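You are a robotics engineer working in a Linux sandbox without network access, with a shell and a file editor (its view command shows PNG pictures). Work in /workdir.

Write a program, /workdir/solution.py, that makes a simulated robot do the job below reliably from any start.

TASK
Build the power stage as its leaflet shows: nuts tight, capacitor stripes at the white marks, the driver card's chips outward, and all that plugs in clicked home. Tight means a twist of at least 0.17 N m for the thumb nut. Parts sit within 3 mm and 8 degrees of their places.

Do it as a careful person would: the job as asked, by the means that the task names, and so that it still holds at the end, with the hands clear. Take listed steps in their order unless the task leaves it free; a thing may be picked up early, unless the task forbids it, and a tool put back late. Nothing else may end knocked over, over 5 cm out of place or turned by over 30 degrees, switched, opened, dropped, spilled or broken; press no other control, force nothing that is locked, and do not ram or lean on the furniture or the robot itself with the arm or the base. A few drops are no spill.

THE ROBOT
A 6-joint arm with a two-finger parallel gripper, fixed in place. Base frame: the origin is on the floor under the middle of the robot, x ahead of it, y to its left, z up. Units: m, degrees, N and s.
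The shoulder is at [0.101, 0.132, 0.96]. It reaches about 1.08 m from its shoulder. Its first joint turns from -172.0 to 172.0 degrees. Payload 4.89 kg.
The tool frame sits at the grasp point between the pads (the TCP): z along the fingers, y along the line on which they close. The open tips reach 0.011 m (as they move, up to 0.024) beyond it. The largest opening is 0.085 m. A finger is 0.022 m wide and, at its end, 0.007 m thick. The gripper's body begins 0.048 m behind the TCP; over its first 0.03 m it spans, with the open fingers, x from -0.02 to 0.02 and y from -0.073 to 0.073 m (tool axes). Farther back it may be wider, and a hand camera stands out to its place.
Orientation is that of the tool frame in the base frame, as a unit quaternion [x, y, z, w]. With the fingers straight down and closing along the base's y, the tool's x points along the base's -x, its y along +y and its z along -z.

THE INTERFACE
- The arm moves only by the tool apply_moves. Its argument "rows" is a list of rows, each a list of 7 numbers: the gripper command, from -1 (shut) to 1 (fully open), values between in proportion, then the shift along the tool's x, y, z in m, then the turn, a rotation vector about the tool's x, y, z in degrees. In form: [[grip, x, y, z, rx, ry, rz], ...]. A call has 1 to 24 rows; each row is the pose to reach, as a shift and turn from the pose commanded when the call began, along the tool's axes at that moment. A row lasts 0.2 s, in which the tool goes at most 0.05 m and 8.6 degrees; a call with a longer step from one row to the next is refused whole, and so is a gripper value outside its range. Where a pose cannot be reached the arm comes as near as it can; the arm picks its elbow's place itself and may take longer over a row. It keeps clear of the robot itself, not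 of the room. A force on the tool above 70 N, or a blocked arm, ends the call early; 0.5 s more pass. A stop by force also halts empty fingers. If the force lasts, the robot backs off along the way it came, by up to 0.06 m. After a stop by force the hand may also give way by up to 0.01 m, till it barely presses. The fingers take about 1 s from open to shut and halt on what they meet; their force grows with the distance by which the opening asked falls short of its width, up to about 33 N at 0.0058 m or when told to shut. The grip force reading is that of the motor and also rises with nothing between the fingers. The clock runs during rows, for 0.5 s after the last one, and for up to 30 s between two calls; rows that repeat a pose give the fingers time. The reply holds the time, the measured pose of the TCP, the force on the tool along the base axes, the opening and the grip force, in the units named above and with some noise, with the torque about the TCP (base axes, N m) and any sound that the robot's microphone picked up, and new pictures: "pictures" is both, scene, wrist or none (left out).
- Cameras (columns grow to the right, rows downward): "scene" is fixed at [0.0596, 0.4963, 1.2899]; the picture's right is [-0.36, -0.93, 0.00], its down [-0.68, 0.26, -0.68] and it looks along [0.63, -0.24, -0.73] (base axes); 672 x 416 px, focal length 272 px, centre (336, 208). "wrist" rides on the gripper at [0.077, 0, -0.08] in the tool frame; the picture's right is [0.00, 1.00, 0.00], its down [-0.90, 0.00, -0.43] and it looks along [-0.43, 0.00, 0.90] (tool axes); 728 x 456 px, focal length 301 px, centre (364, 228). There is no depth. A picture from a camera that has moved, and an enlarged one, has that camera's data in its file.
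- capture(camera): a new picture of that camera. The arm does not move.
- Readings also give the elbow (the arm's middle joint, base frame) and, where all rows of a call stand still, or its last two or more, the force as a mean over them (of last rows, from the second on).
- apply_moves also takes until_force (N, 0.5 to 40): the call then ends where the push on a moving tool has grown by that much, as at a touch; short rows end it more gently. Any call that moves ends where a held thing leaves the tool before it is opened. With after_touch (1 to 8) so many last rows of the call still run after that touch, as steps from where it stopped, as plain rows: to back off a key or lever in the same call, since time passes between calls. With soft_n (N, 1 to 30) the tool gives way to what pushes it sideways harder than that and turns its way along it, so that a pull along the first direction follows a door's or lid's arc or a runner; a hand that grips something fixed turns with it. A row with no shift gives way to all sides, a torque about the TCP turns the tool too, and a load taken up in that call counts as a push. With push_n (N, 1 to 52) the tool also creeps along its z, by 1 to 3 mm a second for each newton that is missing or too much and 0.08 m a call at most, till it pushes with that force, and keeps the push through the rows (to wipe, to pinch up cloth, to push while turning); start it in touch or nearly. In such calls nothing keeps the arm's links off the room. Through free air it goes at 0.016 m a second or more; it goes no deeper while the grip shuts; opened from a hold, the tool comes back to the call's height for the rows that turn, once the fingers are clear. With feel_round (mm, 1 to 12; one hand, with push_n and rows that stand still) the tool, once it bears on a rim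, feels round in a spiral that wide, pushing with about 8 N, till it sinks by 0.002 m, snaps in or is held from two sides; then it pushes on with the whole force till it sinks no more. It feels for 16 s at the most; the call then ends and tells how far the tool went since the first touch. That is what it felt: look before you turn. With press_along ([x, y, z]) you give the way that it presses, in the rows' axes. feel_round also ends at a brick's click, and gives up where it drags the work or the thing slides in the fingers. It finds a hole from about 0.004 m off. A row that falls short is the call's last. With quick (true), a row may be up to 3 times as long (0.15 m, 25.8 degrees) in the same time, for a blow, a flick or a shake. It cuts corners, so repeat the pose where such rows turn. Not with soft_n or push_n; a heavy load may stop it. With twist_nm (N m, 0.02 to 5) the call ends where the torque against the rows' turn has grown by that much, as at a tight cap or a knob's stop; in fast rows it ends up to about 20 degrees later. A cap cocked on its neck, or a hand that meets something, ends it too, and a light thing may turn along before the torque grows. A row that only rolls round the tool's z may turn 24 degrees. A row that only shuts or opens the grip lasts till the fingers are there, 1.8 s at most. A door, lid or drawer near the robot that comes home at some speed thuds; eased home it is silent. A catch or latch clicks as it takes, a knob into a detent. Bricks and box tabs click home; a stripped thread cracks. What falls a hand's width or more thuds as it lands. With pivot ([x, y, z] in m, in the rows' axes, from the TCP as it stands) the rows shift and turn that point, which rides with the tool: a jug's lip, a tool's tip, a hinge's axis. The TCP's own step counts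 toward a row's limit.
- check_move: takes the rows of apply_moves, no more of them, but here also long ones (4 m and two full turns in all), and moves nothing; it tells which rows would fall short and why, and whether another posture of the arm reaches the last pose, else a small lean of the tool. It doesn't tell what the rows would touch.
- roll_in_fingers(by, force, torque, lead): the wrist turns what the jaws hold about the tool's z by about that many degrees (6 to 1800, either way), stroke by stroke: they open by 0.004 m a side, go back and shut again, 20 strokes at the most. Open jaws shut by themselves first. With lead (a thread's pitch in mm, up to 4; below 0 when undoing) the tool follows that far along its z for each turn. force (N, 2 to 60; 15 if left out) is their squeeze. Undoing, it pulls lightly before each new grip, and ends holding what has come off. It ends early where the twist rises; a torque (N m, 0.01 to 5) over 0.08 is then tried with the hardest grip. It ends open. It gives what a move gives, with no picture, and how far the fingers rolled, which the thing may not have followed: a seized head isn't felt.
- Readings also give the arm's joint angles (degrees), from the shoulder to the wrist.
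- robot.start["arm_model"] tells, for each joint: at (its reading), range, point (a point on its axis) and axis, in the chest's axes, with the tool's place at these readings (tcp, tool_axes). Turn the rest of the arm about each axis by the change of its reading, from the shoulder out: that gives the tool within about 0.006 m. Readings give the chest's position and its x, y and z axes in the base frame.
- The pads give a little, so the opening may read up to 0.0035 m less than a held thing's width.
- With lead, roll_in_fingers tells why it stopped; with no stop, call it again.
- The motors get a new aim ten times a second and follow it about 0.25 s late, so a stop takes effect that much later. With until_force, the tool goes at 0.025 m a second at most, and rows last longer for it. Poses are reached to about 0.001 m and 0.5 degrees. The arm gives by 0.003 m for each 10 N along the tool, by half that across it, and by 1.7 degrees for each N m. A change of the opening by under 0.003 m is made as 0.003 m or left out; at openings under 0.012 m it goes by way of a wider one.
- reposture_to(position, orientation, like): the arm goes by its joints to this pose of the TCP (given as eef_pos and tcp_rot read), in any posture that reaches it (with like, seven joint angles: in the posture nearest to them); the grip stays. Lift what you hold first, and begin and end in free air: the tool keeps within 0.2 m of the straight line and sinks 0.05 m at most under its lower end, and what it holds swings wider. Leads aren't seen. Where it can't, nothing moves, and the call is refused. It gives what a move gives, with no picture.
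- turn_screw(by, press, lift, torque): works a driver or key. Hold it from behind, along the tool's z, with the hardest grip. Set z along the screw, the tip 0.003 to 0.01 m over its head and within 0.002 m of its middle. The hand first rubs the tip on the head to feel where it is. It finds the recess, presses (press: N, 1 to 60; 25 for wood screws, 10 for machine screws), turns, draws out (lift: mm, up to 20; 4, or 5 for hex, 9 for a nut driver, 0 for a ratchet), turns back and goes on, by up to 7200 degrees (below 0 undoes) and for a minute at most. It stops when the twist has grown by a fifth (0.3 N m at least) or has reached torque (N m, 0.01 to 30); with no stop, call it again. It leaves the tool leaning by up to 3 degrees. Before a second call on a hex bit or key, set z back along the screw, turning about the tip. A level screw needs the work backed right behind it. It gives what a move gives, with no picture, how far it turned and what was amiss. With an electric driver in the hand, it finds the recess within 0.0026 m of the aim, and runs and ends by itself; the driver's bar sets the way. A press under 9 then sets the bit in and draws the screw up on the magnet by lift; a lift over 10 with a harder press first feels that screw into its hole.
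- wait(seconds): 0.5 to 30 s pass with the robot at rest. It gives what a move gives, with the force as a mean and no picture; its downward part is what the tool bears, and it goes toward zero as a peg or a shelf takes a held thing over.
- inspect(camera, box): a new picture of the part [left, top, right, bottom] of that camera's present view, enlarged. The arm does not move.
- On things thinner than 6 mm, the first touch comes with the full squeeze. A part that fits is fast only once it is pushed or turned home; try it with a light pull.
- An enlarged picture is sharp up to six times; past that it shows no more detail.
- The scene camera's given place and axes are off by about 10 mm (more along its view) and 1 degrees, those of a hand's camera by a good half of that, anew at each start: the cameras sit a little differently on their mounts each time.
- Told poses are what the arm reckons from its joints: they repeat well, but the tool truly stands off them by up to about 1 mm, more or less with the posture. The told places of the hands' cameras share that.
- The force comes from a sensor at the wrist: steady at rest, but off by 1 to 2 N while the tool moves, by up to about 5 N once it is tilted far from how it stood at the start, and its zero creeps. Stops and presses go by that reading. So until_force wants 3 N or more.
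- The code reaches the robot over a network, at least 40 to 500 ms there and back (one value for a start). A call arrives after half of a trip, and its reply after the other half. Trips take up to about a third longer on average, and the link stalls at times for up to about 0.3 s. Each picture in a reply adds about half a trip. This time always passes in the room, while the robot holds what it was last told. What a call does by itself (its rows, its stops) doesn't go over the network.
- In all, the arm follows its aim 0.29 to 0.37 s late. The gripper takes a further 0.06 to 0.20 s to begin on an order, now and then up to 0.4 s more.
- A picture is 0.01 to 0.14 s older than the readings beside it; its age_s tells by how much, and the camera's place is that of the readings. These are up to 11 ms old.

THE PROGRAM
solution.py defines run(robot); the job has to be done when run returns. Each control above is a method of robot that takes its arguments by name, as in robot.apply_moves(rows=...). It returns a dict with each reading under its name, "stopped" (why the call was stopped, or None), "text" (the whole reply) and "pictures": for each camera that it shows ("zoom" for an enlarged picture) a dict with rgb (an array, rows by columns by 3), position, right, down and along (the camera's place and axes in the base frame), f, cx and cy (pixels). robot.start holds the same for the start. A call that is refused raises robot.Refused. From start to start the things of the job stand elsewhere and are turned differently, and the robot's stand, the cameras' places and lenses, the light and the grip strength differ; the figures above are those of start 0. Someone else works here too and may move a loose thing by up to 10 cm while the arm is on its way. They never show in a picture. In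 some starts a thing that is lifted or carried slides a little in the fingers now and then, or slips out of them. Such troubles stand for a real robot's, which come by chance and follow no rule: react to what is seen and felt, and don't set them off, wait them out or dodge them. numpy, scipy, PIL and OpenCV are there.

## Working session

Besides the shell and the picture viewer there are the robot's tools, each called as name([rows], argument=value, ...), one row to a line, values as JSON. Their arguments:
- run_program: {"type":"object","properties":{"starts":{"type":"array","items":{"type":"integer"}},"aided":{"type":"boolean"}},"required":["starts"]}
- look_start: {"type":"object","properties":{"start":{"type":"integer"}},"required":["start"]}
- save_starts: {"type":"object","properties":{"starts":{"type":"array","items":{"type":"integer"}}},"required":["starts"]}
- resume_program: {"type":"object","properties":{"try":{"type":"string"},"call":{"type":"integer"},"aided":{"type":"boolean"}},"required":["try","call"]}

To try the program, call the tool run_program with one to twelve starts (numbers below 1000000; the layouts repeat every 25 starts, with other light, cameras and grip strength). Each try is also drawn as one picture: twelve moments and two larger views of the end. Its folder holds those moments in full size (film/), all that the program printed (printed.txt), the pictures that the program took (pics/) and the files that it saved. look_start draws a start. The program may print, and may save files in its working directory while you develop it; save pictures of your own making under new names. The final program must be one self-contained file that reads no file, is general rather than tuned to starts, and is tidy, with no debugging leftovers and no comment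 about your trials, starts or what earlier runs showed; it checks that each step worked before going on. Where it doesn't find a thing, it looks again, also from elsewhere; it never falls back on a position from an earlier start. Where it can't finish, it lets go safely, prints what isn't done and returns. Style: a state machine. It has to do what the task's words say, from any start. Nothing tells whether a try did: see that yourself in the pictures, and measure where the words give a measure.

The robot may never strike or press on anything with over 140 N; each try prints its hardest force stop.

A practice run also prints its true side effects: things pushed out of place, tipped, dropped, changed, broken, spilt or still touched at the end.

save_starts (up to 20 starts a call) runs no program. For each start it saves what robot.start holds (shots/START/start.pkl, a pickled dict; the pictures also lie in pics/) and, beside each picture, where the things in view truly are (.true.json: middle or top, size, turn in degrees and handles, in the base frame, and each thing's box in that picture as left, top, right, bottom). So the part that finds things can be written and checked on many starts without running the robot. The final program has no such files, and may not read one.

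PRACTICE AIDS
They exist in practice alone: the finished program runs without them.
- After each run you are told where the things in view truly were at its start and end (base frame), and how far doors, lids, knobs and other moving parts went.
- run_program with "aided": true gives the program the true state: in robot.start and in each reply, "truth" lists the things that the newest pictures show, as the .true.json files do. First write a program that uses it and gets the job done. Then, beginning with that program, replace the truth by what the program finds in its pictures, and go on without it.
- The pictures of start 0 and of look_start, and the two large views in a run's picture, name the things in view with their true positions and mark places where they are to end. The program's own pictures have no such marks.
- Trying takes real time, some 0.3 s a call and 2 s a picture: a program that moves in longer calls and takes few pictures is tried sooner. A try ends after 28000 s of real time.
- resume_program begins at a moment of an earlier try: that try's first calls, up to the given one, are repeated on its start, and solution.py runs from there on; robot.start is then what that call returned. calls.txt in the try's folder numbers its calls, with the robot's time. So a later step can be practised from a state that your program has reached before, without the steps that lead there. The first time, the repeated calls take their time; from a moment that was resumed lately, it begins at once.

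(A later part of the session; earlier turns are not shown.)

```bash
cd /workdir && cat src/d_vision.py src/f_hand.py src/h_eyes.py
```

```text
# ---------------------------------------------------------------- pictures

class View:
    """A picture, with the pose T of its camera (x right, y down, z along) and the pose that the robot told."""

    def __init__(self, picture):
        self.rgb, self.f = np.ascontiguousarray(picture["rgb"], np.uint8), picture["f"]
        self.principal = np.array([picture["cx"], picture["cy"]]) - 0.5
        self.size = np.array(self.rgb.shape[1::-1])
        axes = np.column_stack([picture[k] for k in ("right", "down", "along")])
        self.T = self.told = pose(np.array(picture["position"]) * 1000, Rotation.from_matrix(axes).as_matrix())
        self.hand, self.likelihood = [], None

    @property
    def eye(self):
        return self.T[:3, 3]

    def project(self, points):
        """Pixels and depths of points."""
        seen = (points - self.eye) @ self.T[:3, :3]
        depth = np.maximum(seen[..., 2], 1.0)
        return self.principal + self.f * seen[..., :2] / depth[..., None], depth

    def shows(self, pixels, margin=0):
        return ((pixels >= margin) & (pixels <= self.size - 1 - margin)).all(-1)

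    def margin(self, point):
        """How far inside the picture's border a point lies, in mm."""
        pixel, depth = self.project(point)
        return float(min(*pixel, *(self.size - pixel)) * depth / self.f)

    def frames(self, body):
        return self.margin(body.centre) > 0.5 * body.shape.radius

    def rays(self, pixels):
        """The step for each mm of depth behind the pixels."""
        return (pixels - self.principal) / self.f @ self.T[:3, :2].T + self.T[:3, 2]

    def on_level(self, pixels, z):
        rays = self.rays(pixels)
        return self.eye + rays * ((z - self.eye[2]) / np.minimum(rays[..., 2:], -1e-3))

    @cached_property
    def features(self):
        """Brightness and two colour differences, on a log scale."""
        red, green, blue = cv2.split(np.log(cv2.GaussianBlur(self.rgb.astype(np.float32), (0, 0), 0.8) + 25))
        return cv2.merge([(red + green + blue) * 0.27, (red - green) * 1.2, (blue - green) * 1.2])

    def render(self, bodies):
        """Depth and colour index of the bodies and of the robot's hand, at half the picture's size."""
        columns, rows = self.size // 2
        u = ((2 * np.arange(columns) + 0.5 - self.principal[0]) / self.f).astype(np.float32)
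        v = ((2 * np.arange(rows) + 0.5 - self.principal[1]) / self.f).astype(np.float32)
        nearness, colour = np.full((rows, columns), 1e-5, np.float32), np.full((rows, columns), COLOUR_INDEX["other"])
        for body in [*bodies, *self.hand]:
            T = inv(self.T) @ body.T
            for solid in body.shape.solids:
                points, window = apply(T, solid.points), np.s_[:, :]
                if points[:, 2].min() > 1:
                    pixels = (self.principal + self.f * points[:, :2] / points[:, 2:]) / 2
                    (left, top), (right, bottom) = np.clip([pixels.min(0), pixels.max(0) + 2], 0, (columns, rows)).astype(int)
                    window = np.s_[top:bottom, left:right]
                planes = solid.planes @ inv(T)
                front = planes[:, 3] > 0
                if not nearness[window].size or not front.any():
                    continue
                a, b, c = (-planes[:, :3] / (planes[:, 3:] + 1e-9)).T.astype(np.float32)[:, :, None, None]
                cuts = a * u[window[1]] + (b * v[window[0], None] + c)
                entry = cuts[front].min(0)
                hit = (entry > cuts[~front].max(0)) & (entry > nearness[window])
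                nearness[window][hit], colour[window][hit] = entry[hit], COLOUR_INDEX[solid.colour]
        return 1 / nearness, colour


def lookup(image, pixels):
    """Values of a half-size image at pixels of the whole picture."""
    column = np.clip((pixels[..., 0] + 0.5) * 0.5, 0, image.shape[1] - 1).astype(np.int32)
    row = np.clip((pixels[..., 1] + 0.5) * 0.5, 0, image.shape[0] - 1).astype(np.int32)
    return image[row, column]


# ---------------------------------------------------------------- fitting by edges

class Outline:
    """The edges of a body that a view should show, to be matched with those of its picture."""

    def __init__(self, view, body, depth=None):
        self.view, self.body = view, body
        rows, owner = body.shape.edges
        toward = apply(inv(body.T), view.eye) - rows[:, :3]
        first, second = (toward * rows[:, 6:9]).sum(1) > 0, (toward * rows[:, 9:]).sum(1) > 0
        crease = ((rows[:, 6:9] * rows[:, 9:]).sum(1) < 0.5) | (owner < 0)
        rows = rows[(first != second) | (first & second & crease)]
        lifted = apply(body.T, rows[:, :3] + 0.03 * (rows[:, 6:9] + rows[:, 9:]))
        pixels, far = view.project(lifted)
        seen = view.shows(pixels, 4)
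        if depth is not None:
            seen &= lookup(depth, pixels) > far - 4
        seen[seen] = ~body.hides(lifted[seen], view.eye)
        self.rows = rows[seen]

    def match(self, reach):
        """For each edge point: its place, the way across the edge, the offset found that way, and a weight."""
        view, T = self.view, self.body.T
        points = apply(T, self.rows[:, :3])
        if not len(points):
            return points, points, np.zeros(0), np.zeros(0)
        pixels, depth = view.project(points)
        along = unit(view.project(points + 0.1 * self.rows[:, 3:6] @ T[:3, :3].T)[0] - pixels)
        across, scale = along[:, ::-1] * (1, -1), depth / view.f
        span = min(int(2.2 * reach / np.median(scale)), 60) + 3
        steps, profile = np.arange(-span, span + 1), 0
        for side in (-1.5, 0, 1.5):
            at = (pixels[:, None] + steps[:, None] * across[:, None] + side * along[:, None]).astype(np.float32)
            profile += cv2.remap(view.features, at, None, cv2.INTER_LINEAR, borderMode=cv2.BORDER_REPLICATE) / 3
        slope = np.linalg.norm(profile[:, 2:] - profile[:, :-2], axis=2)
        before, here, after = slope[:, :-2], slope[:, 1:-1], slope[:, 2:]
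        merit = (here >= after) * (here > before) * np.sqrt(here) * np.exp(-0.5 * (steps[2:-2] * scale[:, None] / reach) ** 2)
        best = np.arange(len(points)), merit.argmax(1)
        bend = np.minimum(before[best] - 2 * here[best] + after[best], -1e-6)
        offset = steps[2:-2][best[1]] + np.clip(0.5 * (before[best] - after[best]) / bend, -0.5, 0.5)
        weight = np.clip((here[best] - 0.03) / 0.12, 0, 1) * (merit[best] > 0)
        way = np.column_stack([across, -((pixels - view.principal) * across).sum(1) / view.f]) @ view.T[:3, :3].T
        return points, way, offset * scale, weight


def jacobian(points, way, centre):
    """How far points move along their ways with a twist about the centre."""
    return np.hstack([way, np.radians(np.cross(points - centre, way))])


def robust_step(A, offset, weight, reach, stiffness, slack=0):
    """The step that best takes up the offsets, against springs that are stretched by slack already."""
    x = np.zeros(A.shape[1])
    for _ in range(4):
        w = weight / (1 + ((offset - A @ x) / (0.5 * reach)) ** 2)
        x = np.linalg.solve(A.T @ (A * w[:, None]) + stiffness, A.T @ (w * offset) - stiffness @ (slack + 0 * x))
    return x


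def fit_edges(body, views, depths=None, reaches=(2, 2, 1.5, 1, 1, 0.6, 0.6, 0.4), prior=None):
    """Moves the body onto its edges in the views; returns the share of the edges that were met.

    A prior is the expected pose with the stiffness that holds the body to it.
    """
    for k, reach in enumerate(reaches):
        if k % 3 == 0:
            outlines = [Outline(view, body, depth) for view, depth in zip(views, depths or [None] * len(views))]
        points, way, offset, weight = map(np.concatenate, zip(*(outline.match(reach) for outline in outlines)))
        if len(points) < 12:
            return 0.0
        centre, stiffness, slack = body.centre, np.diag([0.3] * 3 + [0.03] * 3), 0
        if prior:
            expected, stiffness = prior
            slack = np.r_[centre - apply(expected, body.shape.middle), rotvec(body.T[:3, :3] @ expected[:3, :3].T)]
        step = robust_step(jacobian(points, way, centre), offset, weight, reach, stiffness, slack)
        body.T = pose(centre) @ twist(step) @ pose(-centre) @ body.T
    return float(np.mean(weight * (np.abs(offset) < max(0.45, reaches[-1]))))


def calibrate(views, station, mount):
    """The station's pose and the correction of the camera's mount, from views that each stand fitted to the chassis."""
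    marks = np.array([(x, y, 30) for x in (-150, 180) for y in (-70, 70)])

    def unpack(x):
        return station @ twist(np.r_[x[:3], 0, 0, x[3]]), mount @ twist(x[4:])

    def misfit(x):
        place, correction = unpack(x)
        errors = [(apply(inv(view.told @ correction) @ place, marks) - apply(inv(view.T), marks)) * (1, 1, 0.4) for view in views]
        return np.r_[np.ravel(errors), 0.02 * x[4:], place[2, 3] - BOARD_HEIGHT]

    result = optimize.least_squares(misfit, np.zeros(10), loss="soft_l1", f_scale=0.4)
    return *unpack(result.x), float(np.sqrt(np.mean(result.fun ** 2)))


# ---------------------------------------------------------------- the hand and its room

OPEN = 85.2


def tip_reach(opening):
    """How far the fingertips reach beyond the TCP."""
    return float(np.sqrt(57 ** 2 - (opening / 2 - 6.5) ** 2) - 33)


@lru_cache(512)
def hand_boxes(opening):
    """Low and high corners of boxes round the hand's +y half: pad, finger, five links, palm, body, camera, wrist."""
    tip, y = tip_reach(opening), opening / 2
    crank = np.radians(32.5) - np.arcsin((y - 6.5) / 57)
    joints = np.linspace((y + 25.6, tip - 51), (30.6 + 31.7 * np.cos(crank), -83.5 + 31.7 * np.sin(crank)), 5)
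    links = [[(-13, y, back), (13, max(wide, y + 25.6) + 8.5, front)] for wide, back, front in
             ((joints[1, 0], joints[1, 1], tip - 44), (joints[2, 0], joints[2, 1], joints[1, 1]), (joints[4, 0], -96, joints[2, 1]))]
    links.append([(-13, y, tip - 44), (13, y + 30, tip - 40)])
    return np.array([[(-11, y, tip - 39), (11, y + 7, tip)], [(-8, y, tip - 39), (8, y + 13, tip - 5)],
                     [(-20, y, -48), (20, y + 14, tip - 38)], *links, [(-20, -1, -78), (20, 42, -48)],
                     [(-38, -1, -150), (38, 46, -78)], [(20, -1, -118), (94, 30, -68)], [(-44, -1, -285), (44, 44, -150)]])


@lru_cache(512)
def hand_corners(opening):
    shares = np.array([(i, j, k) for i in (0, 1) for j in (0, 1) for k in (0, 0.5, 1)])
    half = np.vstack([low + shares * (high - low) for low, high in hand_boxes(opening)])
    return np.vstack([half, half * (1, -1, 1)])


@lru_cache(128)
def fingers_shape(opening):
    return Shape([box((low[0] - 1, high[0] + 1), (side * low[1], side * (high[1] + 2)), (low[2], high[2]), "black")
                  for low, high in hand_boxes(opening)[:8] for side in (-1, 1)])


def hand_distance(points, opening):
    """The least distance of points in the tool frame from each box of the hand."""
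    points = np.column_stack([points[:, 0], np.abs(points[:, 1]), points[:, 2]])
    boxes = hand_boxes(opening)[:, :, None]
    outside = np.maximum(np.maximum(boxes[:, 0] - points, points - boxes[:, 1]), 0)
    return np.sqrt(np.einsum("bpk,bpk->bp", outside, outside).min(1, initial=1e6))


def skyline(points):
    """The height to stay above: the ground, the leaflet, and the strips beside and behind the board where cloths lie."""
    x, y = points[..., 0], points[..., 1]
    leaflet = np.where((np.abs(x) < 255) & (y > 143), np.minimum(2.2 * (y - 143), 340), TABLE_TOP)
    cloths = np.where(y > 200, np.where(x < 0, 110, 40), np.where(x < -512, 45, TABLE_TOP))
    return np.maximum(ground_level(points), np.maximum(leaflet, cloths))


class Room:
    """The things that the hand, and what it carries, must keep clear of."""

    def __init__(self, bodies):
        points = np.vstack([apply(body.T, body.shape.cloud) for body in bodies])
        self.points = points[points[:, 2] > ground_level(points) + 0.5]
        rim = [(x, y, 0) for x in range(-430, 431, 4) for y in (-200, 130)] + [(x, y, 0) for x in (-430, 430) for y in range(-200, 131, 4)]
        edges = CHASSIS.shape.edges[0][:, :3]
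        self.points = np.vstack([self.points, rim, edges[edges[:, 2] > 1]])

    def near(self, corners, margin):
        return self.points[((self.points > corners.min(0) - margin) & (self.points < corners.max(0) + margin)).all(1)]

    def hand_clearance(self, T, opening, most=10):
        corners = apply(T, hand_corners(opening))
        above = (corners[:, 2] - skyline(corners)).min()
        if above <= 0:
            return above
        low = corners[corners[:, 2] < 180]
        points = self.near(low, most + 30) if len(low) else self.points[:0]
        return min(above, most, hand_distance(apply(inv(T), points), opening).min())

    def body_clearance(self, body, most=10, standing=False):
        corners = apply(body.T, body.shape.corners)
        points = self.near(corners, most)
        above = most if standing else (corners[:, 2] - skyline(corners)).min()
        return min(above, body.distance(points).min(initial=most))


# ---------------------------------------------------------------- finding the chassis

PCB_MIDDLE = np.array([94.0, 0, PCB_TOP])


def green_patches(view, level, purity):
    """Rectangles (middle, heading of the long side) of green that could be the circuit board, the likeliest first."""
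    red, green, blue = cv2.split(cv2.blur(view.rgb.astype(np.float32), (2, 2)))
    mask = ((green > red + purity * (0.3 * red + 5)) & (green > blue + purity * (0.12 * blue + 3))).astype(np.uint8)
    size = max(3, int(view.f / 50))
    count, labels, stats, _ = cv2.connectedComponentsWithStats(cv2.morphologyEx(mask, cv2.MORPH_CLOSE, np.ones((size, size))))
    found = []
    for label in np.flatnonzero(stats[1:, cv2.CC_STAT_AREA] > 60) + 1:
        points = view.on_level(np.argwhere(labels == label)[:, ::-1], level)
        middle, sides, turn = cv2.minAreaRect(points[:, :2].astype(np.float32))
        misfit = np.abs(np.log((np.sort(sides) + 1) / (156, 184))).sum()
        if misfit < 1.2 and 400 < np.hypot(*middle) < 1200:
            found.append((misfit, np.array([*middle, level]), turn + 90 * (sides[0] < sides[1])))
    return [patch[1:] for patch in sorted(found, key=lambda patch: patch[0])]


def likely_boards(view):
    return [patch for purity in (1, 0.4) for patch in green_patches(view, BOARD_HEIGHT + PCB_TOP, purity)[:2]]


def station_at(middle, turn):
    return pose(middle, rot(Z, turn)) @ pose(-PCB_MIDDLE)


def chassis_in(view, guess=None):
    """The chassis' pose in the base frame as one view shows it, or None. The view is left standing in the station frame."""
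    view.T, view.hand = view.told, []
    guesses = [] if guess is None else [guess]
    for middle, turn in likely_boards(view):
        guesses += [station_at(middle, turn + quarter) for quarter in (0, 180, 90, 270)]
    best = (0.38, None)
    for shift in ((0, 0, 0), (12, 0, 0), (-12, 0, 0), (0, 12, 0), (0, -12, 0)):
        for T in guesses:
            body = Body(CHASSIS.shape, T @ pose(shift))
            if fit_edges(body, [view], reaches=(12, 10, 8, 6, 6, 4, 3, 2, 2)) > 0.5:
                best = max(best, (fit_edges(body, [view]), body.T), key=lambda pair: pair[0])
            if best[0] > 0.45:
                break
        if best[1] is not None:
            view.T = inv(best[1]) @ view.told
            return best[1]
    return None
```

```bash
cd /workdir && cat src/g_arm.py src/i_plan.py
```

```text
# ---------------------------------------------------------------- the arm

class Trouble(Exception):
    """A step did not work."""


def line(A, B, step=45.0):
    """Poses on the straight way from A to B, without A."""
    far, turn = gap(A, B)
    count = int(np.ceil(max(far / step, turn / 7.5, 1e-6)))
    return [blend(A, B, (k + 1) / count) for k in range(count)]


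def backed(T, by):
    """The tool pose so far back along its fingers."""
    return shifted(T, -by * T[:3, 2])


class Arm:
    """The robot, driven in the station frame."""

    def __init__(self, robot):
        self.robot, self.reply, self.kinematics = robot, robot.start, Kinematics(robot.start)
        self.station, self.mount = np.eye(4), np.eye(4)
        self.camera = inv(self.tool) @ View(robot.start["pictures"]["wrist"]).told
        self.asked, self.load, self.clicked = OPEN, None, False

    @property
    def tool(self):
        told = pose(np.array(self.reply["eef_pos"]) * 1000, Rotation.from_quat(self.reply["tcp_rot"]).as_matrix())
        return inv(self.station) @ told

    @property
    def opening(self):
        return float(np.clip(round(self.reply["grip_width"] * 1000), 0, OPEN))

    @property
    def force(self):
        return self.station[:3, :3].T @ self.reply["contact_force"]

    def outward(self, place):
        """The level direction from the robot to the place."""
        return unit((place - apply(inv(self.station), self.kinematics.origin)) * (1, 1, 0))

    def joints(self, T, spare=1.0):
        """The joint angles for a tool pose; None where the arm would be at its limits or the wrist among things."""
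        solved = self.kinematics.solve(self.station @ T)
        if solved is None:
            return None
        q, wrist = solved[0], apply(inv(self.station), solved[1][1:]) + (0, 55, -55)
        margins = np.array([3, 3, 14, 3, 3, 5]) * spare
        limits = self.kinematics.limits
        if (q < limits[:, 0] + margins).any() or (q > limits[:, 1] - margins).any() or abs(q[4] - 90) > 72 - 6 * spare:
            return None
        return q if (wrist[:, 2] > skyline(wrist)).all() else None

    def note(self, reply):
        """Takes in a reply. Load is the width of what the fingers should be holding."""
        self.reply = reply
        self.clicked |= any(sound in str(reply.get("heard")) for sound in ("snap", "click"))
        if self.load and self.opening < max(self.load - 5, self.load / 2):
            self.load = None
            raise Trouble("the part slipped in the fingers")

    def run(self, poses, **options):
        """Goes through the poses; returns why the robot stopped early, or None."""
        start, grip = self.tool, float(np.clip(2 * self.asked / OPEN - 1, -1, 1))
        for first in range(0, len(poses), 24):
            steps = [inv(start) @ T for T in poses[first:first + 24]]
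            rows = [[grip, *(step[:3, 3] / 1000).tolist(), *rotvec(step[:3, :3]).tolist()] for step in steps]
            self.note(self.robot.apply_moves(rows=rows, **options))
            if self.reply["stopped"]:
                return self.reply["stopped"]
            start = start @ steps[-1]
            if not options and gap(self.tool, start)[0] > 25:
                return "it fell short"
        return None

    def follow(self, poses):
        stopped = self.run(poses)
        if stopped:
            raise Trouble(f"the arm was stopped: {stopped}")

    def move(self, T, step=20.0):
        self.follow(line(self.tool, T, step))

    def settle(self, T, tries=3):
        """Comes down onto the pose, again if need be, so that the joints lag as they will in a descent from there."""
        for _ in range(tries):
            above = shifted(T, 6 * Z)
            self.follow(line(self.tool, above, 12) + [above, shifted(T, 3 * Z), T, T])
            far, turn = gap(self.tool, T)
            if far < 0.3 and turn < 0.3:
                break

    def feel(self, T, force, step=4.0):
        """Moves toward the pose until the push has grown by the force; tells whether something was met."""
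        return bool(self.run(line(self.tool, T, step), until_force=force))

    def work_in(self, force):
        """Pushes straight down, feeling round for the way in."""
        self.run([self.tool] * 2, push_n=force, feel_round=3, press_along=(-self.tool[2, :3]).tolist())

    def grip(self, opening):
        self.asked, self.load = opening, None
        self.run([self.tool] * 3)

    def leg(self, A, B, curved):
        """Poses from A to B, turning by the joints and on a straight line unless curved; None if out of reach."""
        ends = [self.kinematics.solve(self.station @ T) for T in (A, B)]
        if None in ends:
            return None
        first, last = ends[0][0], ends[1][0]
        count = int(max(gap(A, B)[0] / 45, gap(A, B)[1] / 8)) + 1
        while True:
            shares = np.arange(1, count + 1) / count
            poses = [inv(self.station) @ self.kinematics.forward(first + (last - first) * s) for s in shares]
            if not curved:
                poses = [pose(A[:3, 3] + (B[:3, 3] - A[:3, 3]) * s, T[:3, :3]) for s, T in zip(shares, poses)]
            far, turn = np.max([gap(*pair) for pair in zip([A] + poses, poses)], axis=0)
            if far < 47 and turn < 8.2:
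                return poses if all(self.joints(T, 0.3) is not None for T in poses) else None
            count = int(count * max(far / 46, turn / 8.1)) + 1

    def raised(self, T, height):
        """The pose lifted to the height, and drawn in toward the robot as far as its reach demands."""
        lifted = shifted(T, Z * max(height - T[2, 3], 0))
        for inward in range(0, 121, 15):
            drawn = shifted(lifted, -inward * self.outward(T[:3, 3]))
            if self.joints(drawn, 0.6) is not None:
                return drawn
        return lifted

    def route(self, goal, room, held=None):
        """The lowest clear way to the goal: up, across and down. Held is a body in the tool frame."""
        def clear(T):
            return room.hand_clearance(T, self.opening, 20) >= 20 and \
                (held is None or room.body_clearance(Body(held.shape, T @ held.T), 15) >= 15)

        start = self.tool
        for height in (0, 70, 100, 130, 160, 200, 250, 320):
            A, B = self.raised(start, height), self.raised(goal, height)
            for curved in (False, True) if clear(B) else ():
                across = self.leg(A, B, curved)
                if across and (clear(A) or height > 150) and all(map(clear, across[::-1])):
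                    up = line(start, A, 35) + [A] if gap(start, A)[0] > 0.1 else []
                    return up + across + [B] + (line(B, goal, 30) if gap(B, goal)[0] > 0.1 else [])
        raise Trouble("no clear way for the arm")

    def travel(self, goal, room, held=None):
        self.follow(self.route(goal, room, held))

    def aim(self, target, toward, slant, distance, row):
        """The tool pose from which the target shows in that row of the picture, seen looking in a level direction."""
        along = toward * np.sin(np.radians(slant)) - Z * np.cos(np.radians(slant))
        view = pose(target - distance * along, frame(toward + Z * np.tan(np.radians(slant)), along))
        return view @ pose(R=rot(X, -np.degrees(np.arctan((228 - row) / 301)))) @ inv(self.camera @ self.mount)

    def picture(self, zoom, row, column=364):
        half = np.array([364, 228]) / zoom
        corners = np.round([column - half[0], row - half[1], column + half[0], row + half[1]]).astype(int)
        view = View(self.robot.inspect(camera="wrist", box=corners.tolist())["pictures"]["zoom"])
        view.T = inv(self.station) @ view.told @ self.mount
        view.hand = [Body(fingers_shape(self.opening), self.tool)]
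        return view


# ---------------------------------------------------------------- planning a move

@dataclass(eq=False)
class Hold:
    """Two opposite faces of a part for the pads."""
    axis: np.ndarray  # the line on which the fingers close
    centre: tuple
    width: float
    bites: tuple      # how far the fingertips may reach past the centre, the best first
    cost: float = 0.0


def round_holds(centre, width, bites, cost=0.0):
    return [Hold(rot(Z, turn) @ X, centre, width, bites, cost) for turn in range(0, 180, 10)]


BAR_HOLDS = [hold for x in (-30, 30) for hold in (Hold(X, (x, 0, 12), 24, (6.5, 3)), Hold(X, (x, 0, 16), 24, (2, 0, -2), 12),
                                                  Hold(Y, (x, 0, 12), 14, (6.5, 3), 25))]
HOLDS = {
    "plate": [Hold(X, (0, y, 1), 38, (bite,), cost + abs(y)) for y in (0, -12, 12, -24, 24) for bite, cost in ((4, 0), (-0.8, 100))],
    "module": [Hold(X, (0, 0, 15), 33, (8, 4)), Hold(Y, (0, 0, 17), 62, (8, 4), 15)],
    "nut": round_holds((0, 0, 35.5), 24.3, (7, 4, 2)),
    "red bar": BAR_HOLDS,
    "blue bar": BAR_HOLDS,
    "capacitor": round_holds((0, 0, 36), 35, (8, 4)) + round_holds((0, 0, 22), 35, (8, 4), 12),
    "relay": [Hold(X, (0, 0, 20), 28, (7, 4, 1.5)), Hold(Y, (0, 0, 20), 22, (7, 4, 1.5), 4), Hold(Z, (0, 0, 15), 30, (6, 2), 4)],
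    "transformer": [Hold(X, (0, 0, 40), 55.4, (10, 5)), Hold(X, (0, 0, 24), 55.4, (8, 4), 12), Hold(Y, (0, 0, 32), 42, (8, 4), 15)],
    "card": [Hold(Y, (0, -1.5, 41), 5, (7, 3)), Hold(X, (0, 0, 38), 60, (6,), 60)],
    "fan": [Hold(Y, (0, 0, 44), 60, (8, 4)), Hold(X, (0, 0, 50), 25, (5,), 5), Hold(Z, (0, 0, 30), 60, (8, 4), 5)],
}


def sits_in(part, seat, far=2.5, turn=5.0):
    gaps = [gap(part.T, pose(seat.place) @ S) for S in equivalents(seat.kind)]
    return part.kind == seat.kind and any(off < far and (angle(part.T[:3, 2], Z) if part.kind == "nut" else by) < turn for off, by in gaps)


@dataclass(eq=False)
class Grip:
    hold: Hold
    T: np.ndarray  # the tool in the part's frame
    cost: float


@lru_cache
def grips_for(kind):
    grips = []
    for hold in HOLDS[kind]:
        first = X if hold.axis[2] else -Z
        for turn in HALVES if kind == "plate" else range(0, 360, 10):
            along = rot(hold.axis, turn) @ first
            grips += [Grip(hold, pose(hold.centre + (bite - tip_reach(hold.width)) * along, frame(side * hold.axis, along)), hold.cost + 8 * rank)
                      for rank, bite in enumerate(hold.bites) for side in (1, -1)]
    return grips


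def slant(T):
    """How far the fingers are from pointing straight down."""
    return float(np.degrees(np.arccos(np.clip(-T[2, 2], -1, 1))))


@dataclass
class Move:
    """Takes a part with a grip, from an opening of the fingers, and brings it to a pose."""
    grip: Grip
    opening: float
    goal: np.ndarray
    seated: bool
    cost: float


class Planner:
    """Finds a move that mounts a part, or else one that sets it down in a handier way.

    It shuns the tool poses that have failed. A part that is in the fingers already comes with its grip.
    """
    APPROACH, RELEASE = 45.0, 6.0

    def __init__(self, arm, stock, part, seat, failed=(), grip=None):
        self.arm, self.part, self.seat, self.failed, self.grip = arm, part, seat, failed, grip
        self.room, self.same, self.taken = stock.room(part), equivalents(part.kind), {}

    def reachable(self, T):
        return all(self.arm.joints(at) is not None for at in (T, backed(T, self.APPROACH), shifted(T, 30 * Z)))

    def way_in(self, T, opening, least):
        """The hand's clearance on its straight way to the pose."""
        clearance = 10.0
        for back in (0, 10, 25, self.APPROACH):
            clearance = min(clearance, self.room.hand_clearance(backed(T, back), opening))
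            if clearance < least:
                break
        return clearance

    def take(self, grip, P):
        """The cost and the opening for taking the part at the pose P with the grip, or None."""
        T, width, best = P @ grip.T, grip.hold.width, None
        if self.grip:
            return 0, width
        if not self.reachable(T):
            return None
        closed = self.room.hand_clearance(T, width)
        own = apply(inv(grip.T), self.part.shape.cloud)
        if closed < 0.8 or hand_distance(own, width)[2:].min() < 2:
            return None
        for spare, cost in ((14, 0), (8, 10)):
            opening = min(width + spare, OPEN)
            clearance = min(self.way_in(T, opening, 0.8), hand_distance(own, opening).min())
            if clearance >= 0.8:
                option = (cost + 8 * max(4 - clearance, 0) + 6 * max(2.5 - closed, 0), opening)
                best = min(best or option, option)
                if clearance > 3:
                    break
        return best

    def leave(self, grip, goal):
        """The cost of letting go of the part at the goal, or None."""
        T = shifted(goal @ grip.T, 3.5 * Z * (self.part.kind == "plate"))
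        if not self.reachable(T):
            return None
        clearance = self.way_in(T, grip.hold.width + self.RELEASE, 0.4)
        return 6 * max(3 - clearance, 0) if clearance >= 0.4 else None

    def cheapest(self, P, options, seated):
        """The best of the options (least cost, grip, possible goals) for the part at the pose P."""
        best = None
        for least, grip, goals in sorted(options, key=lambda option: option[0]):
            if best and least >= best.cost:
                break
            key = (grip, P.tobytes())
            if key not in self.taken:
                self.taken[key] = self.take(grip, P)
            if self.taken[key] is None or (best and least + self.taken[key][0] >= best.cost):
                continue
            for extra, goal in goals(grip):
                cost = least + self.taken[key][0] + extra
                if best and cost >= best.cost:
                    break
                leaving = self.leave(grip, goal)
                if leaving is not None and (not best or cost + leaving < best.cost):
                    best = Move(grip, self.taken[key][1], goal, seated, cost + leaving)
        return best

    def candidates(self, P):
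        """The grips that come from above, with what each costs for the part at the pose P."""
        for grip in [self.grip] if self.grip else grips_for(self.part.kind):
            R = P[:3, :3] @ grip.T[:3, :3]
            if self.grip or R[2, 2] < -0.45:
                shunned = sum(gap(P @ grip.T, T)[0] < 12 and gap(P @ grip.T, T)[1] < 20 for T in self.failed)
                yield grip, grip.cost + slant(R) ** 2 / 90 + 60 * abs(R[2, 1]) + 30 * shunned

    def mounting(self, P, steepest):
        """A move from the pose P to the seat, with the fingers no more than so far from upright there."""
        def goals(grip):
            poses = [pose(self.seat.place) @ S for S in self.same if slant(S @ grip.T) <= steepest]
            return sorted(((self.awkward(goal @ grip.T), goal) for goal in poses), key=lambda pair: pair[0])

        slants = lambda grip: min(slant(S @ grip.T) for S in (self.same[:1] if self.part.kind == "nut" else self.same))
        return self.cheapest(P, [(cost + 0.8 * slants(grip), grip, goals) for grip, cost in self.candidates(P) if slants(grip) <= steepest], True)

    def awkward(self, T):
        """A cost for having the camera on the far side of the hand."""
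        return 3 * (1 + T[:3, 0] @ self.arm.outward(T[:3, 3]))

    @cached_property
    def spots(self):
        """Free places on the board, with a cost for being cramped, far from the part or far from the robot."""
        grid = np.array([(x, y, 0.0) for x in range(-390, 391, 15) for y in range(-165, 96, 15)])
        things = self.room.points[self.room.points[:, 2] > 0.5]
        space = cKDTree(things[:, :2]).query(grid[:, :2])[0] - np.linalg.norm(self.part.shape.corners[:, :2], axis=1).max()
        reach = np.linalg.norm((apply(self.arm.station, grid) - self.arm.kinematics.origin)[:, :2], axis=1)
        cost = 0.8 * np.maximum(35 - space, 0) + 0.04 * np.linalg.norm(grid - self.part.centre, axis=1) + 0.2 * np.maximum(reach - 790, 0)
        spots = []
        for k in np.argsort(cost):
            if space[k] > 6 and ground_level(grid[k]) == 0 and all(np.linalg.norm(grid[k] - spot) > 40 for _, spot in spots):
                spots.append((cost[k], grid[k]))
        return spots[:10]

    def resting(self, grip, down):
        """Poses on the free places with this direction of the part down, each with its cost, the cheapest first."""
        R = frame(grip.hold.axis, -down).T
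        corners = self.part.shape.corners @ R.T
        under = np.r_[(R @ self.part.shape.middle)[:2], corners[:, 2].min()]
        poses = [(cost, pose(spot, rot(Z, turn)) @ pose(-under, R)) for cost, spot in self.spots for turn in range(0, 360, 20)]
        return sorted(((cost + self.awkward(goal @ grip.T), goal) for cost, goal in poses), key=lambda pair: pair[0])

    def setting(self, P, downs, handy=lambda goal: True):
        """A move from the pose P to a free place, with one of the grip's downs(grip) directions down."""
        options = []
        for grip, cost in self.candidates(P):
            for down in downs(grip):
                lean = angle(grip.T[:3, 2], down)
                if lean < 76 and abs(down @ grip.hold.axis) < 0.1 and (lean < 35 or grip.T[:3, 0] @ down < 0):
                    goals = lambda grip, down=down: (pair for pair in self.resting(grip, down) if handy(pair[1]))
                    options.append((cost + lean ** 2 / 160, grip, goals))
        return self.cheapest(P, options, False)

    def plan(self):
        """The move to make, or None. Without a seat, the part is only to be put out of the way."""
        kind, P = self.part.kind, self.part.T
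        leaning = angle(P[:3, 2], Z) > 35
        stands = kind not in ("nut", "card")
        upright = lambda grip: np.unique(-SAME[kind][:, :, 2].round(), axis=0)
        sideways = lambda grip: [s * side for s in (1, -1) for side in ([X, Y] if grip.hold.axis[2] else [np.cross(grip.hold.axis, Z)])]
        facing = lambda goal: 0.3 < -goal[:3, 2] @ self.arm.outward(goal[:3, 3]) < 0.9
        move = None
        if self.seat and (self.grip or not (stands and leaning)):
            move = self.mounting(P, 31 if stands else 61)
        if stands:
            move = move or self.setting(P, upright)
        return move or self.setting(P, sideways, facing)
```

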